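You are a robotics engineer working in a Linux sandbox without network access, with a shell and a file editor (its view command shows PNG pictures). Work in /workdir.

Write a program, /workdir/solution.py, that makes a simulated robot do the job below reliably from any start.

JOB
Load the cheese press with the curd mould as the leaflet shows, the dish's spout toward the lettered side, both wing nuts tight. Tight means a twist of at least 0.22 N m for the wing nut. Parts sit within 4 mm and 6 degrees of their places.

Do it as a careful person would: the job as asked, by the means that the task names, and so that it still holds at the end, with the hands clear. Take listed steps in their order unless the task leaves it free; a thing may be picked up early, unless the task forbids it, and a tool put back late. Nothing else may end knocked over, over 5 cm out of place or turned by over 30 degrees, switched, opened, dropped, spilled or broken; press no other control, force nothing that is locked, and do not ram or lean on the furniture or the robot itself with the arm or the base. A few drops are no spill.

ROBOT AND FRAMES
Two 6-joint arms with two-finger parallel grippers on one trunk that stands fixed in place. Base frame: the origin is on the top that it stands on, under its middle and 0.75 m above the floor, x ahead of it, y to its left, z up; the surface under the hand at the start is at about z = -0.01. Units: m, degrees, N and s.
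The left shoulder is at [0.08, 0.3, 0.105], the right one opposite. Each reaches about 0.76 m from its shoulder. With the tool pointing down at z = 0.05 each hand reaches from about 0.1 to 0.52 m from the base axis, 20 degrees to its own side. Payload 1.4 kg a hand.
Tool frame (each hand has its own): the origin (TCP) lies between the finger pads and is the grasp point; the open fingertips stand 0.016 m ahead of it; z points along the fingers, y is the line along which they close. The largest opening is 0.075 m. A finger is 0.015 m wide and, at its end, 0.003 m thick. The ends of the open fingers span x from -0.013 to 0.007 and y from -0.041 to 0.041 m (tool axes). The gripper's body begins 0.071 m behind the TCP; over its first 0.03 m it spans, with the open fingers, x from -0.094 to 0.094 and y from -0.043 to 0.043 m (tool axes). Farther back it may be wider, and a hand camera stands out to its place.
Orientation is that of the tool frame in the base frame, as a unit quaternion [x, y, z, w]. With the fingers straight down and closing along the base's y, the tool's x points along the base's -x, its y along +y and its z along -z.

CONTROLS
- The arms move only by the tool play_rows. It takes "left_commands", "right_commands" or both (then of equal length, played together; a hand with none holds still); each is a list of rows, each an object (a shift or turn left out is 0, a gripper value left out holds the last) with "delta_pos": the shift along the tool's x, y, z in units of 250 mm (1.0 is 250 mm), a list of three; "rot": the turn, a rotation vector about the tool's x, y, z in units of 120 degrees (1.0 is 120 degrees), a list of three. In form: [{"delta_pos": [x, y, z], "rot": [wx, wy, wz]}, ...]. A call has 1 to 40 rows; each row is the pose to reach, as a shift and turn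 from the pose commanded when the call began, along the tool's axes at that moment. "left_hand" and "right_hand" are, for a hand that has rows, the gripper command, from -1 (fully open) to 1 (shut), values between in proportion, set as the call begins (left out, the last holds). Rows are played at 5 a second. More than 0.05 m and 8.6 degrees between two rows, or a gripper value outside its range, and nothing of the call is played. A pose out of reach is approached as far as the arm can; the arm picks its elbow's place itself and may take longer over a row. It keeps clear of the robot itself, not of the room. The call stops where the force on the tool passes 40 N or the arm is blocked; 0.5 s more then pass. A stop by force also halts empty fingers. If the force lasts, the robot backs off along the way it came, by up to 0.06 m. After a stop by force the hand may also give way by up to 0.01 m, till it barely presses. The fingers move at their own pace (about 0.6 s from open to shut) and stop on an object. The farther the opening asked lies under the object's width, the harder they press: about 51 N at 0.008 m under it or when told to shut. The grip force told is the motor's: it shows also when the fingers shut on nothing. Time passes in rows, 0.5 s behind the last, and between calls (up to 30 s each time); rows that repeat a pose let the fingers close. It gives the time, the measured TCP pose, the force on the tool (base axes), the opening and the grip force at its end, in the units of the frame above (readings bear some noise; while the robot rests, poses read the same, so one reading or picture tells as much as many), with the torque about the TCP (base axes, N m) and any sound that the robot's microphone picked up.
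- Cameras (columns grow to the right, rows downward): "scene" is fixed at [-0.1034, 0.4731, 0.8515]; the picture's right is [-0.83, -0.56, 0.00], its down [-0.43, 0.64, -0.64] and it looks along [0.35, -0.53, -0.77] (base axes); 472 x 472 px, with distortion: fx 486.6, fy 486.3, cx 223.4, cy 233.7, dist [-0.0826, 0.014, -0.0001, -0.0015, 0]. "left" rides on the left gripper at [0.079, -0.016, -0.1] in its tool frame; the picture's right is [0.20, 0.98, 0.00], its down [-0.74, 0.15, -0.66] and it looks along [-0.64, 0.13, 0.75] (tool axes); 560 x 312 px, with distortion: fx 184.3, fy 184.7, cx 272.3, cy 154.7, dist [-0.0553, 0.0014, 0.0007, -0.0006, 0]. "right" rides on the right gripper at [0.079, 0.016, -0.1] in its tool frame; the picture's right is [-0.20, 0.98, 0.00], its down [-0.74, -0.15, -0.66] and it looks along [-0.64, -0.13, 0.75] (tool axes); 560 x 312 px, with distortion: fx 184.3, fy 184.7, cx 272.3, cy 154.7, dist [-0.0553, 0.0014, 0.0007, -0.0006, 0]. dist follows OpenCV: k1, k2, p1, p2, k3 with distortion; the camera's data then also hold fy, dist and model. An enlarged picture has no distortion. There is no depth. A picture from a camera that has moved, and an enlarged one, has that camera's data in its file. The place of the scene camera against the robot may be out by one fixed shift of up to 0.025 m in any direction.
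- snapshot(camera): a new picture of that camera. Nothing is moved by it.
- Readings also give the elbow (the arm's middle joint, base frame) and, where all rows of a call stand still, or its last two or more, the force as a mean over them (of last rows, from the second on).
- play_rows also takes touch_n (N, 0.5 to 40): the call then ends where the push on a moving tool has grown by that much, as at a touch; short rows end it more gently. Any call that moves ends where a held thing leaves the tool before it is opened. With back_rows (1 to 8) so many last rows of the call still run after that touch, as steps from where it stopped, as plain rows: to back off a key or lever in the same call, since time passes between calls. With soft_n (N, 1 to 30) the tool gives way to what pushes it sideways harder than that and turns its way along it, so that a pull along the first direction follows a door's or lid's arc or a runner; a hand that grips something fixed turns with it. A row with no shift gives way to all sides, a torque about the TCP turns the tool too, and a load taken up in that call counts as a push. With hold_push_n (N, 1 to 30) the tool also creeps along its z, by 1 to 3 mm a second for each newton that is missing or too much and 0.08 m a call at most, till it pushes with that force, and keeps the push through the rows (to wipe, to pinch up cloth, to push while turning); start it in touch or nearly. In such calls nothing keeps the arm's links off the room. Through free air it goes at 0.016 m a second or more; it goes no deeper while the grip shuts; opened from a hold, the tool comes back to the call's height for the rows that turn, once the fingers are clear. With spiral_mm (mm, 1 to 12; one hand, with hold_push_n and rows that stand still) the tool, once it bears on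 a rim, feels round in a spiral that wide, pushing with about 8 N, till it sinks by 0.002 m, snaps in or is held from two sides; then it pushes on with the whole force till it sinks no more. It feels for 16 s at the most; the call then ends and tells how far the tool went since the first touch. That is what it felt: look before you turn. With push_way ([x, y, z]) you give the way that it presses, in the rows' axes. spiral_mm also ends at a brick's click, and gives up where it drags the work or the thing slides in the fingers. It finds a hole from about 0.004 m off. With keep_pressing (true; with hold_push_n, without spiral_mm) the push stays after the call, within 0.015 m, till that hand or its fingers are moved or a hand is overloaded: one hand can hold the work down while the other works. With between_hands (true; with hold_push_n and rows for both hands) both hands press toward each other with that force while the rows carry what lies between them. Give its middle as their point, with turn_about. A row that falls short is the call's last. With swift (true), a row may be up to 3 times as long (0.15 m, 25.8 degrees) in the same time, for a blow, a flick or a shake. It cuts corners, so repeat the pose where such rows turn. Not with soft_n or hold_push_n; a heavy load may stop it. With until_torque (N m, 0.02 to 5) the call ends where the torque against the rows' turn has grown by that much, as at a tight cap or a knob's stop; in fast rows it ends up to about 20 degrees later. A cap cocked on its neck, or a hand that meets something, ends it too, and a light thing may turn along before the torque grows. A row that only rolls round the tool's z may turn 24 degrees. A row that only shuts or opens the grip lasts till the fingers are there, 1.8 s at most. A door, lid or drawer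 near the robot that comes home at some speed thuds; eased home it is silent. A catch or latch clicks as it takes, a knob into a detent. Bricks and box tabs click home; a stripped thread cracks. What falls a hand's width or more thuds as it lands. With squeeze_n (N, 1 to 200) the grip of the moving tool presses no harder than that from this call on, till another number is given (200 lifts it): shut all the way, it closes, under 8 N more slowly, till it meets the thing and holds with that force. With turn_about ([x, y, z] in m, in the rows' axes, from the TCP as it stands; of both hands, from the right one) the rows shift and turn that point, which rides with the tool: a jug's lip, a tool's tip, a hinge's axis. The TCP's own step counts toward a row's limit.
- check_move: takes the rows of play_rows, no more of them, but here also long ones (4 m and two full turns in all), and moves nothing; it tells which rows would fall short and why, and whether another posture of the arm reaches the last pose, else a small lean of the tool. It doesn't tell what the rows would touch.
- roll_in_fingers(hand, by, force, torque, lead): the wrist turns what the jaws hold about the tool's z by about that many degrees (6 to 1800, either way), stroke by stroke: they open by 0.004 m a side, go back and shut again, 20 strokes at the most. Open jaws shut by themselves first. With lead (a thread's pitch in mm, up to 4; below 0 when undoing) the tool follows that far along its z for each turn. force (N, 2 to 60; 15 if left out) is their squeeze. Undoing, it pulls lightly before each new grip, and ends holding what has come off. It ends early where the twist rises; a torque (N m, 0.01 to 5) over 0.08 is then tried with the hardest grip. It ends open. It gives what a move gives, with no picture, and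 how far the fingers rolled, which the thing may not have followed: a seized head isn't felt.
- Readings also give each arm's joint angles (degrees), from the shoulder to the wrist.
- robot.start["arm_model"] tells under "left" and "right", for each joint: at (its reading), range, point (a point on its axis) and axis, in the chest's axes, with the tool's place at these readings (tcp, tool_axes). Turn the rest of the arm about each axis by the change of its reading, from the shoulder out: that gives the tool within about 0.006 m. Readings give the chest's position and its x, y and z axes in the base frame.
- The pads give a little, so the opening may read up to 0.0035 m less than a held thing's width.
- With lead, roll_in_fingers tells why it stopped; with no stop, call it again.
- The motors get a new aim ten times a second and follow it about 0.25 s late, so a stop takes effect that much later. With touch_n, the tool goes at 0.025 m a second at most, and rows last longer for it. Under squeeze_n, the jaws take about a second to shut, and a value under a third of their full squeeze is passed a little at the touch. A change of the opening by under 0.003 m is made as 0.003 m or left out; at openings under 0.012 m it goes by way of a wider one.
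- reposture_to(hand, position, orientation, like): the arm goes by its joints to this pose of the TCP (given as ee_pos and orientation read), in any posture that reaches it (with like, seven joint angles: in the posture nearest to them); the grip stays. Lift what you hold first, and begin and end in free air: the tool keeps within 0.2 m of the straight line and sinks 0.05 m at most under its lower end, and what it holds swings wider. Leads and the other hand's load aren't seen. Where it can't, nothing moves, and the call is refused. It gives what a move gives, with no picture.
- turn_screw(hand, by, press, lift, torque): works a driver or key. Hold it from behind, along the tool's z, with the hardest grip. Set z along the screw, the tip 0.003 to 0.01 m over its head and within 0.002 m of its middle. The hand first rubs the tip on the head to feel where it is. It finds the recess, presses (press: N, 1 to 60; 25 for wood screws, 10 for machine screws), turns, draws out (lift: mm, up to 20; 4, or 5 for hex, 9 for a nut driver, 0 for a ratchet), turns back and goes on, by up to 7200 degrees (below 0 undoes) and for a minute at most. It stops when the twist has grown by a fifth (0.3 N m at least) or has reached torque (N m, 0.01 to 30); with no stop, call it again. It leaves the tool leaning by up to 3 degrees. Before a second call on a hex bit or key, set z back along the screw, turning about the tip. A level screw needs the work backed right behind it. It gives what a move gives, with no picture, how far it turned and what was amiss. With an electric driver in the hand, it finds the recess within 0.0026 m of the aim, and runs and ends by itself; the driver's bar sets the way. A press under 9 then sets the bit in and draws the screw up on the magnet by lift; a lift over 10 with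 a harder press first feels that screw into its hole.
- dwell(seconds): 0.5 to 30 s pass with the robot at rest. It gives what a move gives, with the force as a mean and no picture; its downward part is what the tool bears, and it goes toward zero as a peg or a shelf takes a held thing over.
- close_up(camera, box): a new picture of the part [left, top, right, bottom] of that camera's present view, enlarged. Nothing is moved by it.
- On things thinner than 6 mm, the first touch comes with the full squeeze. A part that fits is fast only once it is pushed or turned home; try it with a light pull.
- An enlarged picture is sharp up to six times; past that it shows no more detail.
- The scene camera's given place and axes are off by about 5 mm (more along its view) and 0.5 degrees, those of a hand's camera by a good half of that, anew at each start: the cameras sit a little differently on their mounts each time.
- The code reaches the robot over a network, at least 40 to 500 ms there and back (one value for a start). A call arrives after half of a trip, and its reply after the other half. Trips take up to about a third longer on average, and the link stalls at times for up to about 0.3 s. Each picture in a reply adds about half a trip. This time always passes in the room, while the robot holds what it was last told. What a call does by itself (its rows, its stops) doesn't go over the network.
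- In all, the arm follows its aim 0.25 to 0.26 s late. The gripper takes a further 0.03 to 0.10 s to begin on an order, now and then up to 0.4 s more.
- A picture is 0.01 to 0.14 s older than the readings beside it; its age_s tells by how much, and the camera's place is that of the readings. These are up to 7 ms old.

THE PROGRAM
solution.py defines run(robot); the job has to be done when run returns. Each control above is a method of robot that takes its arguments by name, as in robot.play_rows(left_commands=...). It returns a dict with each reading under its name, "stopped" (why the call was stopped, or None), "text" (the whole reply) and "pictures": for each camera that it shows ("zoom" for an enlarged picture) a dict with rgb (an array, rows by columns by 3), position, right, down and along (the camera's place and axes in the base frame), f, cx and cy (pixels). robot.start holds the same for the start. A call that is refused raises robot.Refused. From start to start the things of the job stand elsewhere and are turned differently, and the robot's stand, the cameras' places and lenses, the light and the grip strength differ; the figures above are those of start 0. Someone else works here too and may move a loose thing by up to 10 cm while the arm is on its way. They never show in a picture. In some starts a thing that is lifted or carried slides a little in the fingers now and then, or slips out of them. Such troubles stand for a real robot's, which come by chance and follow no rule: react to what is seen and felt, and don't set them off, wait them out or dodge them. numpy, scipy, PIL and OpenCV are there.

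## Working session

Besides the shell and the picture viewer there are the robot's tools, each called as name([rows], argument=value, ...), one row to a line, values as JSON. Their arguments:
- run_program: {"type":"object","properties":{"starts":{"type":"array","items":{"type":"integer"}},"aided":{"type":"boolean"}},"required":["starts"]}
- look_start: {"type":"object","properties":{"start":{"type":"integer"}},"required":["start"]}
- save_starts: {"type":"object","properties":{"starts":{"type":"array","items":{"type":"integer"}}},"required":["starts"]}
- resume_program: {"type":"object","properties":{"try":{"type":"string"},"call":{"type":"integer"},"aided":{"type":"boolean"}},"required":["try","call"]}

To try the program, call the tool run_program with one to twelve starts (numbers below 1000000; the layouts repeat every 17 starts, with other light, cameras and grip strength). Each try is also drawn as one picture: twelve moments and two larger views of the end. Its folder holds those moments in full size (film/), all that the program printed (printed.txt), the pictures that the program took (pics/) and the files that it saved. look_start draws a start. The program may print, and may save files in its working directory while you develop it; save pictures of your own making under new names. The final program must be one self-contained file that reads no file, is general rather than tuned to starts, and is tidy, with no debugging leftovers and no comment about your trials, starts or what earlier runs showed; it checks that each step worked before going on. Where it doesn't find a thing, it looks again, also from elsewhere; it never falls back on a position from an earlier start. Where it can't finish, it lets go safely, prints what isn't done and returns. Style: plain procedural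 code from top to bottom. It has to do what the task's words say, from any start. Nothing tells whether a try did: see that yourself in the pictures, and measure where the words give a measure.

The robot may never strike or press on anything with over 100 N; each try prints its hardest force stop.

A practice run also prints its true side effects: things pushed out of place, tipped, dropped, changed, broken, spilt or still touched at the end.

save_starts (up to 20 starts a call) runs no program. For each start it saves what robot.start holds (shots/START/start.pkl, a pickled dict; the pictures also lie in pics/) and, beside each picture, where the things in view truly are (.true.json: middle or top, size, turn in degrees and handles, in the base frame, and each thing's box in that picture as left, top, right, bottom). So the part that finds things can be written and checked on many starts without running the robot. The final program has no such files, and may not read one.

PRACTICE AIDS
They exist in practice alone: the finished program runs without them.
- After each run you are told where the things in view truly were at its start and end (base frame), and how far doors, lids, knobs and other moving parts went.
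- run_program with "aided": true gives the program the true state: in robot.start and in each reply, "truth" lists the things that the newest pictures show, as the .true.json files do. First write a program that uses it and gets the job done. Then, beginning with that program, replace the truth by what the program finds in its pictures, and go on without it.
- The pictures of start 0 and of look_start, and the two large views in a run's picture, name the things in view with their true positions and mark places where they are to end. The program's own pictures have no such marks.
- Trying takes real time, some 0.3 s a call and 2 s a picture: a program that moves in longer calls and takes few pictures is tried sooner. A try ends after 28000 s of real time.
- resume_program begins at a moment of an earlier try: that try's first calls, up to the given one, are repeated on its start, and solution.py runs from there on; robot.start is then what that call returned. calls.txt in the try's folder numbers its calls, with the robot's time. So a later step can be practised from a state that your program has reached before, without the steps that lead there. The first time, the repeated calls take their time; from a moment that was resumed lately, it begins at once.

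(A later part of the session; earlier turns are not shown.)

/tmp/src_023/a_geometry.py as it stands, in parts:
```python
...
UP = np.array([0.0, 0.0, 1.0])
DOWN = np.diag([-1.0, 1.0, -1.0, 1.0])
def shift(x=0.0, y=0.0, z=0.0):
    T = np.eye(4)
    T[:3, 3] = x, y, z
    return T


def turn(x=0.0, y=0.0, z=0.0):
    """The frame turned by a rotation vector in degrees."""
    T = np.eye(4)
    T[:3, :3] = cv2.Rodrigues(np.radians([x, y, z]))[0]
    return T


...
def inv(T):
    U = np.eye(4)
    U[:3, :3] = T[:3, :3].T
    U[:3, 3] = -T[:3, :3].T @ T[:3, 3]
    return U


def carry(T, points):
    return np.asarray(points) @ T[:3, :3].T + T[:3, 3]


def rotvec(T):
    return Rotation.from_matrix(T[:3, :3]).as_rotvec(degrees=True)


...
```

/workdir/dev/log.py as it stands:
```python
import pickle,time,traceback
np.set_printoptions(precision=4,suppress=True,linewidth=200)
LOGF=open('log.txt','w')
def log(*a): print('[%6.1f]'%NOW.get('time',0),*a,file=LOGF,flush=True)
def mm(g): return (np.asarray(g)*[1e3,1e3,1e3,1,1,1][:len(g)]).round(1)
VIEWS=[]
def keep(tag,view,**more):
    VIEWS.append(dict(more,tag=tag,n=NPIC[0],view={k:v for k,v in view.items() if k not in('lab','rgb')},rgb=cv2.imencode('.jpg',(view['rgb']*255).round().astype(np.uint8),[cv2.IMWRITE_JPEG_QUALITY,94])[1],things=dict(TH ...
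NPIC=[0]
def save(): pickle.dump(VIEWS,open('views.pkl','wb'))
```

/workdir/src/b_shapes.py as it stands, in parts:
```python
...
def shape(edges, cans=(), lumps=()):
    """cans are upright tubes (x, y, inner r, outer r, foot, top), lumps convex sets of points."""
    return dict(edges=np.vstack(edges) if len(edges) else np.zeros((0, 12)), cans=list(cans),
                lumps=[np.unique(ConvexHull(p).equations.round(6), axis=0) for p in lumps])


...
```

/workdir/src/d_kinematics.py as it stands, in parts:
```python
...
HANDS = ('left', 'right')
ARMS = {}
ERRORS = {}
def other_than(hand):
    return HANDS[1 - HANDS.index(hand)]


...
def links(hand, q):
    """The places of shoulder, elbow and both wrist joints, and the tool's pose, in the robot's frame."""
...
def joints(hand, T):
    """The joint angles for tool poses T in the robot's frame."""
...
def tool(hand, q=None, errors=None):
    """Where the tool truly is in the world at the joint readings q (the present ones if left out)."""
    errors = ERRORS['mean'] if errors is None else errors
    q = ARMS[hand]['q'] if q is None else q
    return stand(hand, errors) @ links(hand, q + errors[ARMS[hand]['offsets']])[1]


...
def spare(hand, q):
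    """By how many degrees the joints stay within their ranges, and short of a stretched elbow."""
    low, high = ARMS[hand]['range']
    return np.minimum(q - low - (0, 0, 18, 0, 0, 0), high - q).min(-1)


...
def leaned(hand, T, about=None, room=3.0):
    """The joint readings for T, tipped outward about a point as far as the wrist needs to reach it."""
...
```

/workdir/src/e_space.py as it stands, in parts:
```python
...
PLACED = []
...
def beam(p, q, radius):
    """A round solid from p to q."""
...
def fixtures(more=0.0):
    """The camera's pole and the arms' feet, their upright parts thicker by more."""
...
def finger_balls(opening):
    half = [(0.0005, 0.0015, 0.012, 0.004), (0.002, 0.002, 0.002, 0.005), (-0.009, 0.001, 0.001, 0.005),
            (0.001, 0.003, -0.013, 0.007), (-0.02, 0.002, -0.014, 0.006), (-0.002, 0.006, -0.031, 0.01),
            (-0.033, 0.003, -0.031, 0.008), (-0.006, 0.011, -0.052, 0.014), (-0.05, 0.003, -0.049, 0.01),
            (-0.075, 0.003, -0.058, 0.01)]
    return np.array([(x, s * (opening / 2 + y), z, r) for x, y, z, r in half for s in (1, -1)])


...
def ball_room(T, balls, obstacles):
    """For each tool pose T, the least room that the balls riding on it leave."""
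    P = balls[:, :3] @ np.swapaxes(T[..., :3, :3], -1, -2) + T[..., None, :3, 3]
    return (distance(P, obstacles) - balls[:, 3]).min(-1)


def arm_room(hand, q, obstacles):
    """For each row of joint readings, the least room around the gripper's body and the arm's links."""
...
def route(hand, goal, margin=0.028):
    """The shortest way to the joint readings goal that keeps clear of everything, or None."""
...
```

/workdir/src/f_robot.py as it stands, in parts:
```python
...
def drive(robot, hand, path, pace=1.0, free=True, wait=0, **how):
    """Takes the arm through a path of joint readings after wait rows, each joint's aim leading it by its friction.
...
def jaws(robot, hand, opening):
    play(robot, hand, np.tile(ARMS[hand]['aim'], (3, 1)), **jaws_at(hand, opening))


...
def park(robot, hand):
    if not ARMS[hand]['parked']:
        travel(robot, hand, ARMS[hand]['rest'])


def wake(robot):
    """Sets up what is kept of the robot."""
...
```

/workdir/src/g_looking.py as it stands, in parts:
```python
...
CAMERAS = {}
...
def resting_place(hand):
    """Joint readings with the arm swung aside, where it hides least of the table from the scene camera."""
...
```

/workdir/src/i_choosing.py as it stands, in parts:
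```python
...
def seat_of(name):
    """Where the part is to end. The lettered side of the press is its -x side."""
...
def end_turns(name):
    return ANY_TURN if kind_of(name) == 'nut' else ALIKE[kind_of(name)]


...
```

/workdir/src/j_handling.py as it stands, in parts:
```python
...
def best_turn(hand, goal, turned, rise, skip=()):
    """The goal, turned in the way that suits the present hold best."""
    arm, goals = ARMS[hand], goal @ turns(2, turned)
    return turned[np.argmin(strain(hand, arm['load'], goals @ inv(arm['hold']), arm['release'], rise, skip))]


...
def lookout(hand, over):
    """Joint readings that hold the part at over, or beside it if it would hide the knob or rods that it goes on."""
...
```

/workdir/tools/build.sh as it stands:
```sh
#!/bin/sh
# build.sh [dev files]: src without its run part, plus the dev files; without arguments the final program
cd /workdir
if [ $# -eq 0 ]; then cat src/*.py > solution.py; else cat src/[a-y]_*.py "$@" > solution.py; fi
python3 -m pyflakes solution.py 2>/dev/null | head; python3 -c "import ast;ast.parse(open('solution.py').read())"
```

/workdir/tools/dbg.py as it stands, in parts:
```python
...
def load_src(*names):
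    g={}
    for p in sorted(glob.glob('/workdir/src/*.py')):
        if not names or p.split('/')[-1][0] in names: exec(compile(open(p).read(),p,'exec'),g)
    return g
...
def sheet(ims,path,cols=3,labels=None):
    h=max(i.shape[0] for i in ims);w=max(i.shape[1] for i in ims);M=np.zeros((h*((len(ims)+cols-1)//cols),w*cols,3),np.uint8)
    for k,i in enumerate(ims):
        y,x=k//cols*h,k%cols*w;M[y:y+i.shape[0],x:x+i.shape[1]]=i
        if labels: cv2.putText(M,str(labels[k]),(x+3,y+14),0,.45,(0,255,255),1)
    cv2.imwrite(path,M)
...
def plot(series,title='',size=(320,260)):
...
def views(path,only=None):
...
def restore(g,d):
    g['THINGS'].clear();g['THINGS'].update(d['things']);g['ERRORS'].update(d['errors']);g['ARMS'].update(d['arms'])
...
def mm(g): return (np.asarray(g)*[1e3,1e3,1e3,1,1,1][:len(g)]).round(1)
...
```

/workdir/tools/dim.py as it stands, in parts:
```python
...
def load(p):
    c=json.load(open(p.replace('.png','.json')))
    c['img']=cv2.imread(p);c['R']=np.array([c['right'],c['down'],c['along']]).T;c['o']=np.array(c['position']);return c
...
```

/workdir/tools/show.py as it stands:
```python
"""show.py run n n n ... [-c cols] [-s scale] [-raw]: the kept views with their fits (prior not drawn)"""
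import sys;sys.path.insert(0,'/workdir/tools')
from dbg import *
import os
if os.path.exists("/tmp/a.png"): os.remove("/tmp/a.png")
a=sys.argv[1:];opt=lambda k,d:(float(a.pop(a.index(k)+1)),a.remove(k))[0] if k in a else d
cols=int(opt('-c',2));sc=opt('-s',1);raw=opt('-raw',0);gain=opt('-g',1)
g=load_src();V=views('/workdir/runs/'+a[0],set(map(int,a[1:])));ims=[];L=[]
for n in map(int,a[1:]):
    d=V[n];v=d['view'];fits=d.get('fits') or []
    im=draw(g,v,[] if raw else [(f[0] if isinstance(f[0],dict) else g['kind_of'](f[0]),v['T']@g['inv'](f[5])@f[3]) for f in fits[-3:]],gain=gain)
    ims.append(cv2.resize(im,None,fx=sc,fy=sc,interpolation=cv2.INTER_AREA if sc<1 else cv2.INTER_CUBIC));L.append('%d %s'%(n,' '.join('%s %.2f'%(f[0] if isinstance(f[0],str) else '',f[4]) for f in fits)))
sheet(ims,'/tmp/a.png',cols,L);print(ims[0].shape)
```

```bash
cd /workdir && cat > dev/c2.py <<'E'
def ask(robot,hand,path):
    arm=ARMS[hand]
    steps=inv(links(hand,arm['aim'])[1])@links(hand,path)[1]
    rows=[dict(delta_pos=(T[:3,3]/0.25).tolist(),rot=(rotvec(T)/120).tolist()) for T in steps]
    return robot.check_move(**{hand+'_commands':rows})['text']
def run(robot):
  out=[]
  try:
    wake(robot)
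    for hand, arm in ARMS.items():
        drive(robot, hand, [leaned(hand, shift(z=z) @ tool(hand)) for z in (0.03, 0.06, 0.09, 0.12)], 1.3)
    for hand, arm in ARMS.items(): arm['rest'] = resting_place(hand)
    rng=np.random.default_rng(int(abs(robot.start['left_ee_pos'][2])*1e5))
    hand=HANDS[int(robot.start['truth'][0]['centre'][1]<0.5)]
    park(robot,other_than(hand));arm=ARMS[hand]
    for opening in (0.075,0.02):
        jaws(robot,hand,opening);n=0
        while n<600:
            own=rng.random()<.65
            b=rng.uniform(-100,110)*arm['side'] if own else rng.uniform(-30,110)*arm['side']
            c=np.r_[arm['foot'],0] if own else np.zeros(3)
            R=turn(z=rng.uniform(0,360))@DOWN@turn(y=rng.uniform(-30,35))
            z=rng.choice([rng.uniform(0,.1),rng.uniform(0,.3)])
            Ts=np.array([shift(*(c+turn(z=b)[:3,0]*r+z*UP))@R for r in np.linspace(.26,.04,34)])
            q=joints(hand,Ts);ok=np.cumprod(spare(hand,q)>1.5).astype(bool);q=q[ok]
            if len(q)<8: continue
            path=np.vstack([np.linspace(arm['aim'],q[0],8)[1:-1],q])
            try: t=ask(robot,hand,path)
            except robot.Refused as e: t='REFUSED %s'%e
            out.append((hand,opening,own,path,t));n+=1
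    pickle.dump(dict(ARMS=ARMS,ERRORS=ERRORS,out=out),open('reach.pkl','wb'))
  except Exception: log(traceback.format_exc())
E
tools/build.sh dev/log.py dev/c2.py
```

```text
(no output)
```

run_program(starts=[5,4], aided=true)

```text
start 5: the program ran to its end; ended at 121 s after 1206 calls; force stops 0; side effects: none; picture: runs/026_start5/film.png
truly, at the start (base frame, m): whey dish middle [0.176, 0.524, 0.005], turned 10.0 degrees; curd mould middle [0.41, 0.303, 0.035], turned 160.0 degrees; follower plate middle [0.041, 0.109, 0.009], turned 34.0 degrees; pressure block middle [0.203, 0.071, 0.02], turned -91.0 degrees; press bar middle [0.337, -0.072, 0.004], turned 55.0 degrees; wing nut middle [0.145, 0.236, 0.006], turned -63.0 degrees; wing nut middle [0.348, 0.134, 0.006], turned 21.0 degrees; cheese press leaflet middle [0.611, 0.364, 0.127], turned -90.0 degrees
truly, at the end (base frame, m): whey dish middle [0.176, 0.524, 0.005], turned 10.0 degrees; curd mould middle [0.41, 0.303, 0.035], turned 160.0 degrees; follower plate middle [0.041, 0.109, 0.009], turned 34.0 degrees; pressure block middle [0.203, 0.071, 0.02], turned -91.0 degrees; press bar middle [0.337, -0.072, 0.004], turned 55.0 degrees; wing nut middle [0.145, 0.236, 0.006], turned -63.0 degrees; wing nut middle [0.348, 0.134, 0.006], turned 21.0 degrees; cheese press leaflet middle [0.611, 0.364, 0.127], turned -90.0 degrees

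start 4: the program ran to its end; ended at 272 s after 1206 calls; force stops 0; side effects: none; picture: runs/026_start4/film.png
truly, at the start (base frame, m): whey dish middle [0.278, 0.055, 0.007], turned -131.0 degrees; curd mould middle [0.167, -0.159, 0.037], turned -108.0 degrees; follower plate middle [0.471, -0.394, 0.011], turned 101.0 degrees; pressure block middle [0.163, -0.571, 0.022], turned 123.0 degrees; press bar middle [0.224, -0.468, 0.006], turned -5.0 degrees; wing nut middle [0.429, -0.191, 0.009], turned 112.0 degrees; wing nut middle [0.434, -0.576, 0.009], turned 146.0 degrees
truly, at the end (base frame, m): whey dish middle [0.278, 0.055, 0.007], turned -131.0 degrees; curd mould middle [0.167, -0.159, 0.037], turned -108.0 degrees; follower plate middle [0.471, -0.394, 0.011], turned 101.0 degrees; pressure block middle [0.163, -0.571, 0.022], turned 123.0 degrees; press bar middle [0.224, -0.468, 0.006], turned -5.0 degrees; wing nut middle [0.429, -0.191, 0.009], turned 112.0 degrees; wing nut middle [0.434, -0.576, 0.009], turned 146.0 degrees
```

```bash
cd /workdir && cat runs/026_*/log.txt; cat > tools/ev_reach.py <<'E'
import sys;sys.path.insert(0,'/workdir/tools')
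from dbg import *
import re,collections
g=load_src();globals().update({k:v for k,v in g.items() if k not in('mm',)})
DATA=[]
for s in (5,4):
    D=pickle.load(open(f'/workdir/runs/026_start{s}/reach.pkl','rb'));ARMS.update(D['ARMS']);ERRORS.update(D['ERRORS'])
    C=collections.Counter()
    for hand,o,own,path,t in D['out']:
        m=re.search(r'\(row (\d+): (.*?);',t)
        C[(hand,own,m.group(2) if m else t[:60], m and int(m.group(1))>7)]+=1
        if m and int(m.group(1))>7: k=int(m.group(1))-1;DATA.append((hand,o,own,path[k],1,m.group(2)));DATA.append((hand,o,own,path[k-1],0,''))
        elif not m and t.startswith('every'): DATA.append((hand,o,own,path[-1],0,''))
    if __name__=='__main__':
        for k,v in C.items(): print(k,v)
if __name__=='__main__':
  for own in (1,0):
    for op in (.075,.02):
      for bad in (1,0):
        R=[]
        for hand,o,w,q,b,_ in DATA:
            if w==own and b==bad and o==op:
                obs=fixtures(0.01);R.append(min(arm_room(hand,q[None],obs)[0],ball_room(tool(hand,q[None]),finger_balls(o),obs)[0]+.006))
        print('own' if own else 'pole',op,'bad' if bad else 'ok ',len(R),(np.percentile(R,[0,5,25,50,75,95,100])*1e3).round(0))
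E
python3 tools/ev_reach.py
```

```text
('left', True, "the arm would meet the robot's body", True) 624
('left', False, 'every row is in reach', None) 58
('left', True, "the arm would meet the robot's body", False) 55
('left', False, "the arm would meet the robot's body", False) 118
('left', True, 'every row is in reach', None) 89
('left', False, "the arm would meet the robot's body", True) 206
('left', True, 'joint 6 at its end (1 is at the shoulder)', False) 43
('left', True, 'joint 4, 6 at its end (1 is at the shoulder)', False) 1
('left', False, 'joint 4, 6 at its end (1 is at the shoulder)', False) 1
('left', False, 'joint 4 at its end (1 is at the shoulder)', False) 4
('left', False, 'joint 6 at its end (1 is at the shoulder)', False) 1
('right', True, "the arm would meet the robot's body", True) 628
('right', False, "the arm would meet the robot's body", False) 131
('right', False, 'every row is in reach', None) 44
('right', False, "the arm would meet the robot's body", True) 189
('right', True, "the arm would meet the robot's body", False) 45
('right', True, 'every row is in reach', None) 105
('right', True, 'joint 6 at its end (1 is at the shoulder)', False) 39
('right', False, 'joint 4 at its end (1 is at the shoulder)', False) 12
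('right', True, 'joint 4, 6 at its end (1 is at the shoulder)', False) 1
('right', False, 'joint 4, 6 at its end (1 is at the shoulder)', False) 1
('right', True, 'joint 4 at its end (1 is at the shoulder)', False) 2
('right', False, 'joint 6 at its end (1 is at the shoulder)', False) 3
own 0.075 bad 627 [-36. -24. -12.   3.  11.  24.  40.]
own 0.075 ok  699 [-31. -20.  -6.  10.  18.  42. 107.]
own 0.02 bad 625 [-35. -24. -15.  -9.  -0.  12.  36.]
own 0.02 ok  747 [-36. -20.  -9.  -2.  10.  61. 116.]
pole 0.075 bad 190 [-52. -41. -27. -14.  -2.   8.  30.]
pole 0.075 ok  245 [-45. -36. -22.  -6.   6.  45. 123.]
pole 0.02 bad 205 [-46. -37. -28. -17. -10.   3.  15.]
pole 0.02 ok  252 [-40. -32. -22. -10.   1.  55. 126.]
```

```bash
cd /workdir && cat > /tmp/p.py <<'E'
import sys;sys.path.insert(0,'/workdir/tools')
from ev_reach import *
ims=[]
for op in (.075,.02):
  for pt in ([0,0,0],[-.045,0,-.08]):
    S=[];S2=[]
    for lo,hi in ((-1,.03),(.03,.06),(.06,.1),(.1,.15),(.15,1)):
        P=np.array([carry(links(h,q)[1],pt)*(1,ARMS[h]['side'],1) for h,o,w,q,b,_ in DATA if b and o==op and lo<links(h,q)[1][2,3]<hi])
        if len(P): S.append((P[:,1],P[:,0]))
    ims.append(plot(S,'%s %s'%(op,pt),(640,400)))
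sheet(ims,'/tmp/a.png',2)
E
python3 /tmp/p.py
```

```text
(no output)
```

View /tmp/a.png

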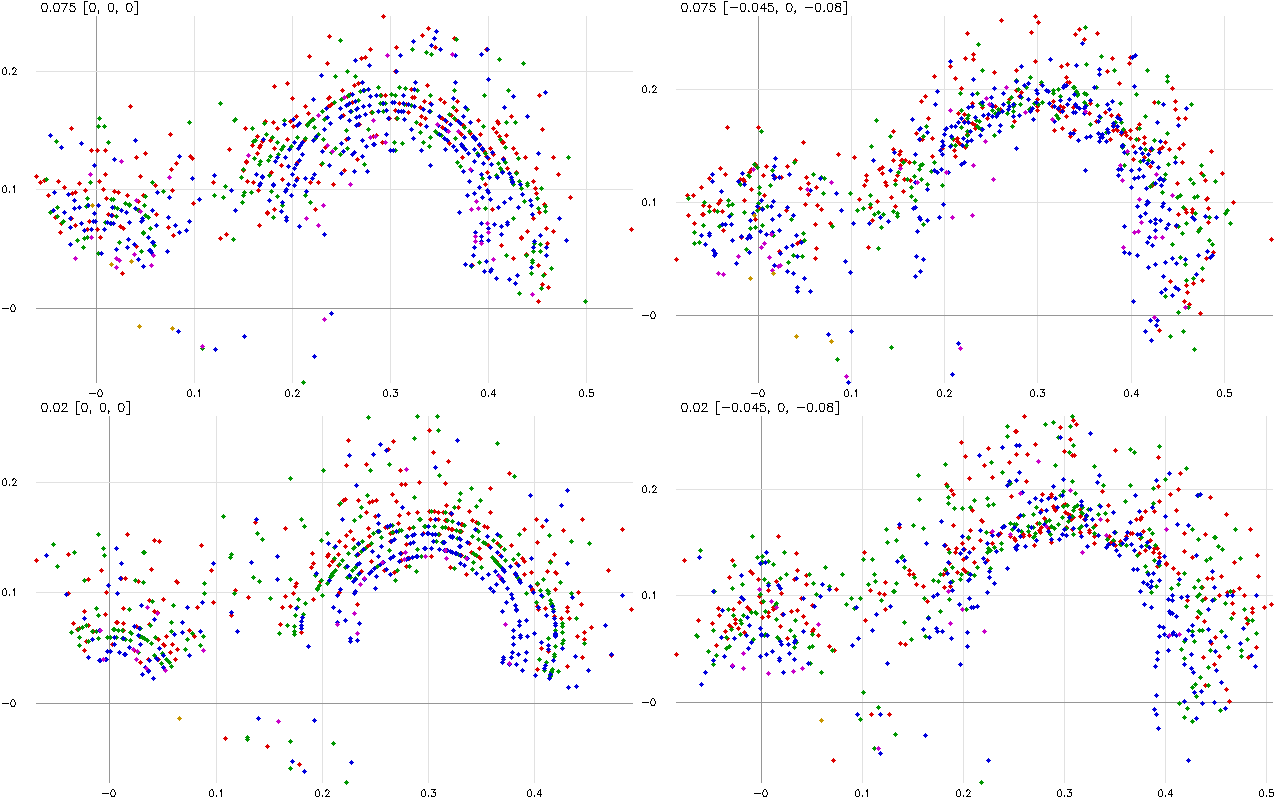

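```bash
cd /workdir && cat > /tmp/p.py <<'E'
import sys;sys.path.insert(0,'/workdir/tools')
from ev_reach import *
ims=[]
obs=fixtures(0.01)
for op in (.075,.02):
  for hand in HANDS:
    A=[]
    for h,o,w,q,b,_ in DATA:
        if b and o==op and w and h==hand:
            T=tool(h,q);r=min(arm_room(h,q[None],obs)[0],ball_room(T[None],finger_balls(o),obs)[0]+.006)
            c=carry(T,(-.03,0,-.06));d=carry(inv(T),np.r_[ARMS[h]['foot'],c[2]])-(-.03,0,-.06)
            A.append((np.degrees(np.arctan2(d[1],d[0])),r*1e3,T[2,3],q[0]))
    A=np.array(A)
    ims.append(plot([(A[k,0],A[k,1]) for k in (A[:,2]<.04,(A[:,2]>=.04)&(A[:,2]<.08),A[:,2]>=.08)],'%s %s room vs direction of foot in tool'%(op,hand),(640,300)))
    ims.append(plot([(A[k,3],A[k,1]) for k in (A[:,2]<.04,(A[:,2]>=.04)&(A[:,2]<.08),A[:,2]>=.08)],'%s %s room vs q0'%(op,hand),(640,300)))
sheet(ims,'/tmp/a.png',2)
E
python3 /tmp/p.py
```

```text
(no output)
```

View /tmp/a.png

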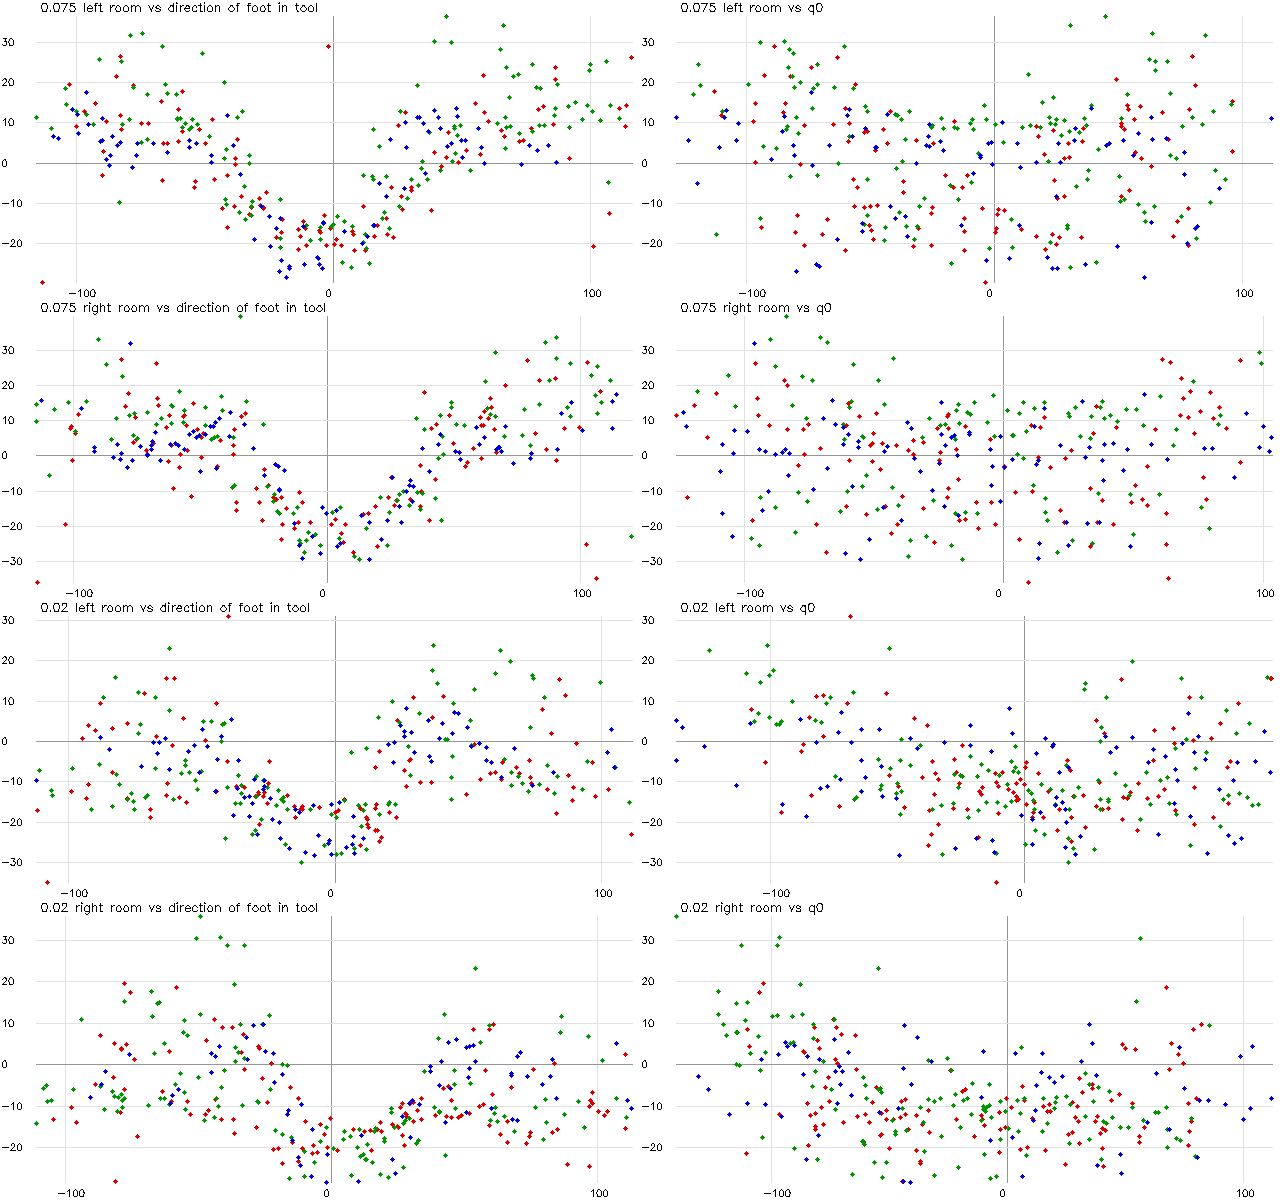

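```bash
cd /workdir && cat > /tmp/p.py <<'E'
import sys;sys.path.insert(0,'/workdir/tools')
from ev_reach import *
from scipy.optimize import least_squares
B=[k for k,d in enumerate(DATA) if d[4]]
H=[DATA[k][0] for k in B];O=np.array([DATA[k][1] for k in B]);Q=np.array([(DATA[k][3]+DATA[k+1][3])/2 for k in B])
T=np.array([links(h,q)[1] for h,q in zip(H,Q)]);side=np.array([ARMS[h]['side'] for h in H])
foot=ARMS['left']['foot']
def room(p,each=False):
    nb=(len(p)-8)//5
    b=p[8:].reshape(nb,5)
    obs=[(shift(*foot,-.2),p[0],p[1],0,.2+p[2]),(shift(*foot,-.2),0,0,0.048,.2+p[3]),(shift(z=-.2),0,0,p[4],.2+p[5]),beam((p[7],0,0.05),(-0.1+p[7],0,.6),p[6])]
    R=[]
    for x,y,k,z,r in b:
        for s in (1,-1):
            L=np.c_[x+0*O,s*(y+k*O/2),z+0*O];P=np.einsum('nij,nj->ni',T[:,:3,:3],L)+T[:,:3,3];P[:,1]*=side
            R.append([dist64(P,o)-r for o in obs])
    R=np.array(R)
    return R if each else R.min((0,1))
def dist64(P,o):
    U,a,b,radius,height=o;x,y,z=carry(inv(U),P).T;x,y=np.abs(x)-a,np.abs(y)-b
    sd=np.hypot(np.maximum(x,0),np.maximum(y,0))+np.minimum(np.maximum(x,y),0)-radius;e=np.maximum(-z,z-height)
    return np.hypot(np.maximum(sd,0),np.maximum(e,0))+np.minimum(np.maximum(sd,e),0)
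for balls in ([[-.02,.01,1,-.04,.035],[.06,0,0,-.11,.02],[-.045,0,0,-.11,.04]],[[0,.005,1,0,.02],[-.01,.01,1,-.05,.03],[-.06,.01,1,-.05,.03],[.06,0,0,-.11,.02],[-.045,0,0,-.11,.04]]):
    p0=np.r_[.04,.11,.03,.14,.06,.05,.035,0,np.ravel(balls)]
    r=least_squares(lambda p:np.r_[room(p),.05*(p-p0)*np.r_[np.ones(8),np.tile([1,1,30,1,1],len(balls))]],p0,loss='soft_l1',f_scale=.004)
    print(r.x[:8].round(3));print(r.x[8:].reshape(-1,5).round(3));e=room(r.x);print((np.percentile(e,[0,1,5,25,50,75,95,99,100])*1e3).round(0))
    R=room(r.x,True);R=R.reshape(-1,2,4,len(O)).min(1);k=R.reshape(-1,len(O)).argmin(0);print(np.bincount(k,minlength=R.shape[0]*4).reshape(-1,4))
E
python3 /tmp/p.py
```

```text
[ 0.02   0.09   0.058  0.151  0.035  0.056  0.022 -0.013]
[[-0.016 -0.01   0.999 -0.029  0.049]
 [ 0.106 -0.027  0.    -0.089  0.004]
 [-0.057  0.002  0.001 -0.125  0.067]]
[-36. -29. -16.  -6.  -0.   6.  16.  24.  42.]
[[353 456 173  28]
 [ 12 308  10  70]
 [ 14 116  12  95]]
[ 0.021  0.089  0.063  0.126  0.031  0.07   0.018 -0.016]
[[ 0.    -0.003  1.    -0.008  0.029]
 [-0.006  0.013  0.999 -0.067  0.032]
 [-0.073  0.009  1.    -0.062  0.036]
 [ 0.108 -0.028  0.    -0.082  0.005]
 [-0.049  0.    -0.    -0.122  0.062]]
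[-37. -24. -12.  -4.   0.   4.  13.  26.  36.]
[[259 224 106   0]
 [ 85 285  41   9]
 [ 46  61  73  62]
 [ 16 248  14  63]
 [  2  33   6  14]]
```

```bash
cd /workdir && cat > /tmp/p.py <<'E'
import sys;sys.path.insert(0,'/workdir/tools')
from dbg import *
g=load_src();globals().update({k:v for k,v in g.items() if k not in('mm',)})
S=pickle.load(open('runs/024_start12/state_mould.pkl','rb'));CAMERAS.update(S['CAMERAS']);PLACED.extend(S['PLACED'])
V=views('runs/024_start12',[64]);restore(g,V[64])
hand='right';name='follower'
t=best_turn(hand,seat_of(name),end_turns(name),.032,['mould'])
goal=lookout(hand,shift(z=.056)@seat_of(name)@turn(z=t))
w=route(hand,goal);obs=fixtures(.01)
for q in w[::2]: print(q.round(0),tool(hand,q)[:3,3],round(spare(hand,q),1),mm([arm_room(hand,q[None],obs)[0],ball_room(tool(hand,q[None]),finger_balls(.02),obs)[0]]))
print(ARMS[hand]['sag'])
E
python3 /tmp/p.py; awk -F'[][]' '$2>1224 && $2<1420' runs/024_start5/log.txt | grep -vE "fit_press|fit_part|glide|steady" | cut -c1-150 | uniq | head -50
```

```text
[ 32. -14. 127.  64.  75. -79.] [ 0.2325 -0.1865  0.0795] 23.7 [ 92.7 107.2]
[ 33. -11. 120.  67.  75. -76.] [ 0.2499 -0.1737  0.1061] 20.7 [119.2 127.6]
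[ 33.  -9. 112.  70.  76. -73.] [ 0.265  -0.1616  0.1328] 17.7 [139.3 149.3]
[ 34.  -7. 104.  73.  76. -70.] [ 0.2781 -0.1502  0.1593] 14.6 [148.2 171.7]
[ 35.  -4.  96.  76.  77. -67.] [ 0.289  -0.1395  0.1853] 11.6 [151.8 193.9]
[ 36.  -2.  88.  79.  77. -64.] [ 0.2978 -0.1298  0.2107] 8.6 [151.6 215.4]
[ 36.   1.  81.  82.  78. -61.] [ 0.3046 -0.121   0.2352] 5.6 [147.6 235.7]
[ 39.   5.  74.  83.  80. -53.] [ 0.3142 -0.1007  0.2407] 5.2 [135.  256.6]
[ 41.  10.  68.  83.  81. -45.] [ 0.3223 -0.0787  0.2442] 4.9 [121.6 277.1]
[ 43.  15.  61.  83.  83. -37.] [ 0.3287 -0.0553  0.2459] 4.6 [108.4 281.8]
[ 45.  20.  55.  84.  85. -28.] [ 0.3334 -0.0307  0.2458] 4.2 [ 96.3 282.3]
[ 47.  25.  49.  84.  86. -20.] [ 0.3363 -0.0051  0.244 ] 3.9 [ 87.4 282.9]
[ 49.  30.  42.  84.  88. -12.] [0.3374 0.0212 0.2404] 3.6 [ 82.8 283.9]
[51. 35. 36. 85. 90. -4.] [0.3366 0.0479 0.2354] 3.2 [ 82.8 285.2]
[53. 35. 41. 84. 91.  2.] [0.3228 0.0527 0.2116] 4.2 [ 89.9 272.2]
[55. 35. 46. 83. 92.  9.] [0.3082 0.0559 0.1882] 5.2 [ 99.5 258.3]
[56. 35. 51. 82. 94. 15.] [0.2929 0.0572 0.1651] 6.2 [111.  243.6]
[ 0.6074 -1.3127  2.4958 -0.7245 -0.4547  0.6713]
[1224.5] take second nut False
[1224.5] best_grip second nut 22.1 right b-30 o42
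[1224.5] stopover second nut 12.4 [210.   0.   0.] y105.0 t0.0
[1224.5] best_grip second nut 10.1 right b-30 o42
[1241.4] travel left q[-130.   12.   67.   82.   90.   -0.] miss [-1.8  1.  -1.9  0.1 -0.1  0.3]
[1241.4] best_grip second nut 10.1 right b-30 o42
[1242.7]  jaws right 0.042 -> 0.0414 0N call 533
[1264.3]  travel right q[ 77.  59.  18.  79.  67. -51.] miss [-6.3 -3.6 -7.3 -1.6  0.3  0.9]
[1264.3]  observe second nut True [-124.6  -88.8   -0. ] y123.4 t0.0
[1267.4]  settle right off 2.2 [ 0.5  0.2 -3.6  0.2 -0.1 -0.4]
[1267.4]  observe second nut True [-124.4  -88.7   -0. ] y123.1 t0.0
[1277.7]  settle right off 1.2 [ 0.1 -0.4 -1.9 -0.2  0.   0. ]
[1293.8]  settle right off 1.9 [-0.8  0.   2.9  0.1  0.2 -0. ]
[1295.2]  jaws right 0.000 -> 0.0143 56N call 546
[1297.5]  check_hold True part [-126.5  -89.9   37.9] y122.6 t1.9
[1297.5] take second nut True
[1302.5] travel right q[ 58.   4. 109.  48.  64. -58.] miss [ 1.8 -0.5 -5.7 -1.1  0.2 -0.1]
[1302.5] check_hold True part [ -49.1 -308.8   64.1] y111.3 t1.3
[1304.7] settle right off 1.3 [-0.3 -0.8 -1.3 -0.4  0.1  0.3]
[1308.5] jaws right 0.042 -> 0.0423 0N call 553
[1310.5] best_grip second nut 2.3 left b-25 o36
[1312.2]  jaws left 0.036 -> 0.0358 0N call 555
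[1329.0]   travel right q[-130.   12.   67.   82.   90.   -0.] miss [-2.7  0.6 -1.4  0.3 -0.1 -0.1]
[1343.1]  travel left q[ 64.  -2. 109.  52.  88. -12.] miss [-5.6 -3.2 -1.3 -0.2  1.1 -0.8]
[1343.1]  observe second nut True [ -49.9 -308.6    0. ] y111.0 t0.1
[1345.7]  settle left off 1.8 [-0.   1.6 -0.9  0.7  0.3  0. ]
[1345.7]  observe second nut True [ -49.7 -307.8    0.1] y110.5 t0.1
[1350.9]  settle left off 1.2 [ 0.5 -0.9  1.2  0.2 -0.3  0.4]
[1367.4]  settle left off 1.1 [-0.   1.  -0.2  0.3 -0.1  0.1]
[1368.8]  jaws left 0.000 -> 0.0210 56N call 568
[1371.2]  check_hold True part [ -48.5 -312.1   36.8] y122.4 t6.8
[1371.2] take second nut True
[1371.2]  lookout [ 0.  0.  0. -0. -0.  0.]
[1380.0]  travel left q[ 32. -12.  96.  84. 114.  40.] miss [-0.7 -1.1  0.5 -0.6 -0.1 -0.2]
[1380.0]  check_hold True part [ -1.3 -96.  200.9] y-143.3 t5.1
[1380.0]  sight_press True [ 1.1  0.  -1.3 -1.1 -1.4  1.6]
[1384.7]  settle left off 1.5 [ 0.9 -0.8  1.1 -0.3 -0.1  0. ]
[1384.7]  check_hold True part [  0.9 -95.6 184.2] y-149.9 t0.2
[1384.7]  sight_press True [ 0.8  0.1 -1.1 -1.5 -1.3  1.1]
[1387.6]  settle left off 0.6 [ 0.4 -0.3 -0.2  0.  -0.2  0.1]
[1387.6]  check_hold True part [  0.3 -95.3 174.9] y-149.9 t0.3
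[1387.6]  sight_press True [ 0.7  0.1 -0.9 -1.6 -1.4  1.3]
[1393.7]  ease left miss [ 1.3 -0.6  3.4 -0.4 -0.7  0.1] F[ 0. -2.  2.]
[1399.1]  stir [ 1.1 -1.7 -1.6 -0.4 -0.9 -0.3] F[-3.  2.  4.]
[1409.2]  ease left miss [ -1.3  -3.4 -10.5  -0.5   2.9   0. ] F[ 1. -2. -8.]
[1414.0]  ease left miss [-0.2 -1.  -0.4 -0.5  0.4 -0.2] F[0. 0. 1.]
[1415.4]  jaws left 0.036 -> 0.0361 0N call 591
[1417.8] start_thread None
[1417.8] best_stroke left b-25 mid 340 half 60
[1419.2] jaws left 0.060 -> 0.0599 0N call 593
```

```bash
cd /workdir && awk -F'[][]' '$2>1250' runs/024_start7/log.txt | grep -E "travel|STOP" | cut -c1-130 | uniq | head -50; grep -h "STOP" runs/024_start12/log.txt | head -1 | cut -c1-400
```

```text
[1279.1]   travel left q[-130.   11.   68.   81.   90.   -0.] miss [-3.3  2.5 -2.6 -0.2  0.1  0.3]
[1294.9]  travel right q[ 74. -28. 126.  76.  81. -48.] miss [-0.3  1.1 -0.1  0.3  0.3  0.3]
[1315.4]  travel right q[ 69. -31. 127.  78.  73. -65.] miss [-0.7  0.8 -0.6  0.4 -0.5 -0.2]
[1336.6]  travel right q[ 90. -11. 119.  84.  95. -31.] miss [-0.9 -0.5 -1.6 -0.2  0.2  0.2]
[1358.3] travel right q[  1.   9. 108.  76.  96. -34.] miss [ 1.5 -1.2 -0.6 -0.3 -0.   0. ]
[1372.6]  travel right q[-18. -13. 116.  73.  67. -73.] miss [-1.1  0.4  1.5 -0.2 -0.1 -0.3]
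[1397.3]  travel right q[ 19.  -1.  85.  84.  69. -50.] miss [ 0.9  0.4 -1.5  0.   0.2  0.1]
[1451.6] travel right q[22. -4. 87. 78. 89.  5.] miss [ 0.1  0.5  0.6  0.2  0.  -0.1]
[1455.2]  travel right q[22. -4. 86. 78. 89.  6.] miss [-0.4  0.1 -0.8  0.1 -0.1  0.2]
[1723.3]  note STOP stopped in row 13 (right hand): the torque grew by the amount asked; the commanded pose is now the measured on
[1735.1]  travel right q[22. -5. 89. 76. 89.  6.] miss [ 0.1 -0.2 -2.5  0.2  0.3 -0.1]
[1749.9]  note STOP stopped in row 9 (right hand): the torque grew by the amount asked; the commanded pose is now the measured one
[1782.5]   travel right q[-115.   11.   68.   81.   90.    0.] miss [ 0.3 -0.4  0.3 -0.4 -0.3  0.2]
[1797.0]  travel left q[51. 12. 72. 68. 89. -0.] miss [-11.6  -9.5   8.   -1.   -0.1  -1.8]
[1815.7]  note STOP stopped in row 9 (left hand): the torque grew by the amount asked; the commanded pose is now the measured one 
[1883.2]   travel left q[-130.   11.   68.   81.   90.   -0.] miss [-9.3 -0.2 -5.  -0.4  0.8  1. ]
[1893.9]  travel right q[22. -4. 89. 76. 89.  6.] miss [4.4 9.2 9.4 2.1 0.2 0.1]
[1915.4]  note STOP stopped in row 8 (right hand): the torque grew by the amount asked; the commanded pose is now the measured one
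[1947.0]   travel right q[-115.   11.   68.   81.   90.    0.] miss [-1.   8.1 -7.1  0.8  0.2  0.1]
[1961.1]  travel left q[51. 13. 70. 69. 90.  0.] miss [-11.4  -6.2  -3.4  -0.8   0.1  -1.2]
[1979.2]  note STOP stopped in row 9 (left hand): the torque grew by the amount asked; the commanded pose is now the measured one 
[2015.3]   travel left q[-130.   11.   68.   81.   90.   -0.] miss [-12.8  -1.5   2.1  -0.2  -0.1   0.9]
[2025.9]  travel right q[23. -4. 89. 76. 89.  5.] miss [ 0.1  4.3 -1.9  0.7  0.9 -0.1]
[2040.8]  note STOP stopped in row 9 (right hand): the torque grew by the amount asked; the commanded pose is now the measured one
[2073.7]   travel right q[-115.   11.   68.   81.   90.    0.] miss [-0.3  6.3 -3.9  0.6  0.2  0.4]
[2087.7]  travel left q[51. 13. 70. 69. 90.  0.] miss [ -7.3 -10.4  16.3  -2.   -0.2  -0.9]
[2108.1]  note STOP stopped in row 9 (left hand): the torque grew by the amount asked; the commanded pose is now the measured one 
[2144.7]   travel left q[-130.   11.   68.   81.   90.   -0.] miss [-10.2  -3.5  -9.1  -0.1  -0.5   1.4]
[2155.4]  travel right q[23. -4. 89. 76. 89.  5.] miss [ 1.5  3.5 -0.1  0.9  0.5  0.4]
[2169.8]  note STOP stopped in row 8 (right hand): the torque grew by the amount asked; the commanded pose is now the measured one
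[2202.0]   travel right q[-115.   11.   68.   81.   90.    0.] miss [ 1.5  5.1 -2.1  0.2 -0.   0.3]
[2216.1]  travel left q[51. 13. 70. 69. 89. -0.] miss [-6.8 -2.7  5.6 -1.1 -0.3 -0.3]
[2225.1]  note STOP stopped in row 9 (left hand): the torque grew by the amount asked; the commanded pose is now the measured one 
[ 178.9]  note STOP stopped in row 4 (left hand): the held thing left the tool; the commanded pose is now the measured one | time: 178.9 left_ee_pos: [0.3891, 0.3237, 0.1657] left_orientation: [0.727, 0.679, 0.095, 0.015] left_contact_force: [0.6, 0.0, -0.1] left_wrist_torque: [-0.02, 0.0, -0.03] left_opening: 0.0 left_grip_force: 41.1 left_joint angles: [7.2, 4.6, 0.0, 92.6, 74.5, 97.3, -87.2] le
```

```bash
cd /workdir && awk -F'[][]' '$2>398 && $2<620' runs/024_start16/log.txt | grep -vE "fit_press" | cut -c1-200 | uniq | head -90
```

```text
[ 398.8] glide right True miss [-0.8 -1.6  4.4  0.2 -0.   0. ] F[-4. -5. -4.]
[ 398.8]  sight_press True [ 1.  -0.1  0.3 -0.6  3.3  4. ]
[ 398.8]   fit_part #63 follower share 0.67 step [ 0.  -0.5 -0.1 -0.2  0.3  0. ]
[ 398.8]  observe follower True [ 2.6 -0.3 85. ] y18.3 t0.4
[ 398.8] shows_seated follower True [('follower plate', [0.305, 0.033, 0.096], 32.0)]
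[ 398.8] CHECKPOINT follower call 157
[ 398.8] TROUBLE the block does not sit right
[ 398.8] best_grip block 0.8 left b-10 o70
[ 402.2]  jaws left 0.070 -> 0.0696 0N call 159
[ 416.1]   travel right q[-130.   12.   67.   82.   90.    0.] miss [ 0.6  2.4  2.2  0.1 -0.1  0.1]
[ 429.0]  travel left q[ 73.   0. 103.  66.  91.  36.] miss [-1.2 -0.5  2.1 -0.4 -0.   0.2]
[ 429.0]   fit_part #65 block share 0.65 step [-0.2 -3.5  0.  -0.4 -0.6 -0.5]
[ 429.0]  observe block True [-165.9    6.2   -0. ] y-1.6 t0.0
[ 431.2]   glide left True miss [-1.1  0.4  0.1  0.   0.1 -0.5] F[0. 1. 1.]
[ 431.2]  settle left off 1.2 [-1.1  0.4  0.1  0.   0.1 -0.5]
[ 431.2]   fit_part #66 block share 0.61 step [-1.1  0.7  0.7 -0.1  0.  -0.1]
[ 431.2]  observe block True [-166.3    6.7    0.1] y-1.6 t0.0
[ 432.4]   glide left True miss [-0.3  1.2 -1.4  0.  -0.1  0.2] F[ 0. -0.  3.]
[ 432.4]  settle left off 1.5 [-0.3  1.2 -1.4  0.  -0.1  0.2]
[ 434.4]  glide left True miss [ 0.5  0.7 -0.6 -0.   0.   0. ] F[-1.  0.  2.]
[ 434.4]  settle left off 0.9 [ 0.5  0.7 -0.6 -0.   0.   0. ]
[ 435.9]  jaws left 0.000 -> 0.0466 56N call 169
[ 438.6]   note STOP stopped in row 9 (left hand): the held thing left the tool; the commanded pose is now the measured one | time: 438.6 left_ee_pos: [0.1219, 0.0231, 0.0852] left_orientation: [0.319
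[ 439.4]   steady stopped in row 9 (left hand): the held thing left the tool; the commanded pose is now the measured one
[ 439.4]  glide left False miss [ 0.5  1.1 -0.5  0.6  0.  -0.2] F[-0. -1.  0.]
[ 439.4]  check_hold False part [-165.6    8.5   39.6] y-1.8 t0.6
[ 441.8]  glide left True miss [-1.   2.1 22.8 -0.5  0.7  0.4] F[ 0.  1. 22.]
[ 443.3]  jaws left 0.070 -> 0.0696 0N call 173
[ 446.5]  glide left True miss [ 1.5  2.5 -1.2  0.3  0.3  0.7] F[ 0.  0. -2.]
[ 446.5] take block False
[ 446.5] best_grip block 0.8 left b-10 o70
[ 448.0]  jaws left 0.070 -> 0.0696 0N call 175
[ 449.8]  travel left q[ 74.  -1. 104.  65.  90.  27.] miss [-0.1  1.2 -0.2  0.2  0.1  0. ]
[ 449.8]   fit_part #67 block share 0.13 step [-10.4  -0.4  -3.3   1.4   0.5  -0.8]
[ 449.8]  observe block False [-166.6    8.4   22.8] y-1.2 t0.9
[ 449.8]   fit_part #68 block share 0.17 step [-15.3  22.7  -2.5   2.2   0.8  -0.1]
[ 449.8]  observe block False [-166.6    8.4   22.8] y-1.2 t0.9
[ 449.8]  forget block
[ 449.8] take block False
[ 449.8]  fit_part #70 block share 0.22 step [-0.5 -1.1 -1.3 -0.   0.  -0. ]
[ 449.8] identify scene block no
[ 449.8]  fit_part #71 block share 0.43 step [ 1.   2.2  0.4  0.1  0.2 -0. ]
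[ 449.8] identify scene block no
[ 449.8]  fit_part #72 block share 0.20 step [ 1.3 -0.2  0.3  0.   0.  -0. ]
[ 449.8] identify scene block no
[ 454.9] travel left q[61.  8. 92. 84. 79. 49.] miss [ 0.5  1.8  0.9  0.2 -0.2  0. ]
[ 454.9]  fit_part #74 block share 0.22 step [-0.5 -1.1 -1.2 -0.1  0.  -0. ]
[ 454.9] identify scene block no
[ 454.9]  fit_part #75 block share 0.20 step [ 1.3 -0.2  0.3  0.   0.  -0. ]
[ 454.9] identify scene block no
[ 454.9]  fit_part #76 block share 0.10 step [ 1.  -3.9 -0.3  0.  -0.  -0. ]
[ 454.9] identify scene block no
[ 454.9]  fit_part #78 block share 0.14 step [-2.7 -4.3 -0.3 -0.3  0.2 -0.7]
[ 454.9] identify left block no
[ 454.9]  fit_part #79 block share 0.05 step [ 0.4 -0.4 -3.4  0.4  0.1  0.2]
[ 454.9] identify left block no
[ 454.9]  fit_part #80 block share 0.12 step [-14.7   0.5  -4.5   0.6   0.6  -1.7]
[ 454.9] identify left block no
[ 469.4] travel left q[-130.   11.   68.   81.   90.   -0.] miss [-0.3  0.2 -0.1  0.2  0.2  0.1]
[ 480.4] travel right q[  1. -22. 129.  81.  58.  71.] miss [ 3.4 -3.3 -5.2 -0.7  0.5 -0. ]
[ 480.4]  fit_part #82 block share 0.10 step [ 1.2 -3.8 -0.4  0.   0.  -0. ]
[ 480.4] identify scene block no
[ 480.4]  fit_part #83 block share 0.11 step [ 0.5 -1.5 -0.3  0.   0.   0. ]
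[ 480.4] identify scene block no
[ 480.4]  fit_part #84 block share 0.20 step [-12.7  -1.7  -1.6  -0.   -0.    0. ]
[ 480.4] identify scene block no
[ 480.4]  fit_part #86 block share 0.11 step [ 2.8 -1.2  0.5 -1.1  1.  -0.9]
[ 480.4] identify right block no
[ 480.4]  fit_part #87 block share 0.00 step [-7.8 -1.6  0.7 -0.3  1.2 -0.2]
[ 480.4] identify right block no
[ 480.4]  fit_part #88 block share 0.13 step [-1.  -1.6  4.4  0.4  0.  -0.2]
[ 480.4] identify right block no
[ 493.0] travel right q[-130.   12.   67.   82.   90.    0.] miss [ 4.1 -0.1  4.  -0.8  0.5 -0.1]
[ 504.1] travel left q[  3. -26. 130.  79.  57.  80.] miss [ 2.2  0.9 -1.3  0.4 -0.1 -0.4]
[ 504.1]  fit_part #90 block share 0.21 step [-0.7 -1.4 -1.  -0.   0.   0. ]
[ 504.1] identify scene block no
[ 504.1]  fit_part #91 block share 0.10 step [ 1.1 -3.9 -0.3  0.   0.   0. ]
[ 504.1] identify scene block no
[ 504.1]  fit_part #92 block share 0.47 step [ 1.1  2.3  0.2  0.1  0.2 -0. ]
[ 504.1] identify scene block [147.1  48.3   0. ] y-0.0 t0.0
[ 504.1] best_grip block 0.8 left b-10 o70
[ 506.7]  jaws left 0.070 -> 0.0696 0N call 212
[ 515.4]  travel left q[ 73.  -2. 105.  66.  92.  36.] miss [-1.8 -0.8  3.2 -0.5  0.1 -0.5]
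[ 515.4]   fit_part #93 block share 0.25 step [-12.   13.    5.7   0.9   2.6   0.6]
[ 515.4]  observe block False [-166.7   15.9    0. ] y-1.6 t0.0
[ 515.4]   fit_part #94 block share 0.26 step [-12.3  13.6   5.8   0.7   2.7  -0.1]
[ 515.4]  observe block False [-166.7   15.9    0. ] y-1.6 t0.0
[ 515.4]  forget block
[ 515.4] take block False
[ 515.4]  fit_part #96 block share 0.22 step [-0.5 -1.1 -1.3 -0.   0.  -0. ]
```

```bash
cd /workdir && python3 tools/show.py 024_start16 66 67 68 71 92 93 -c 3; grep "438.6" runs/024_start16/log.txt | cut -c1-420
```

```text
(312, 560, 3)
[ 438.6]   note STOP stopped in row 9 (left hand): the held thing left the tool; the commanded pose is now the measured one | time: 438.6 left_ee_pos: [0.1219, 0.0231, 0.0852] left_orientation: [0.319, 0.943, -0.069, 0.068] left_contact_force: [1.1, 0.2, -0.5] left_wrist_torque: [0.03, -0.03, 0.02] left_opening: 0.0 left_grip_force: 42.8 left_joint angles: [73.2, 0.7, 0.0, 112.3, 56.1, 91.7, 35.7] left_elbow: [0.0668
```

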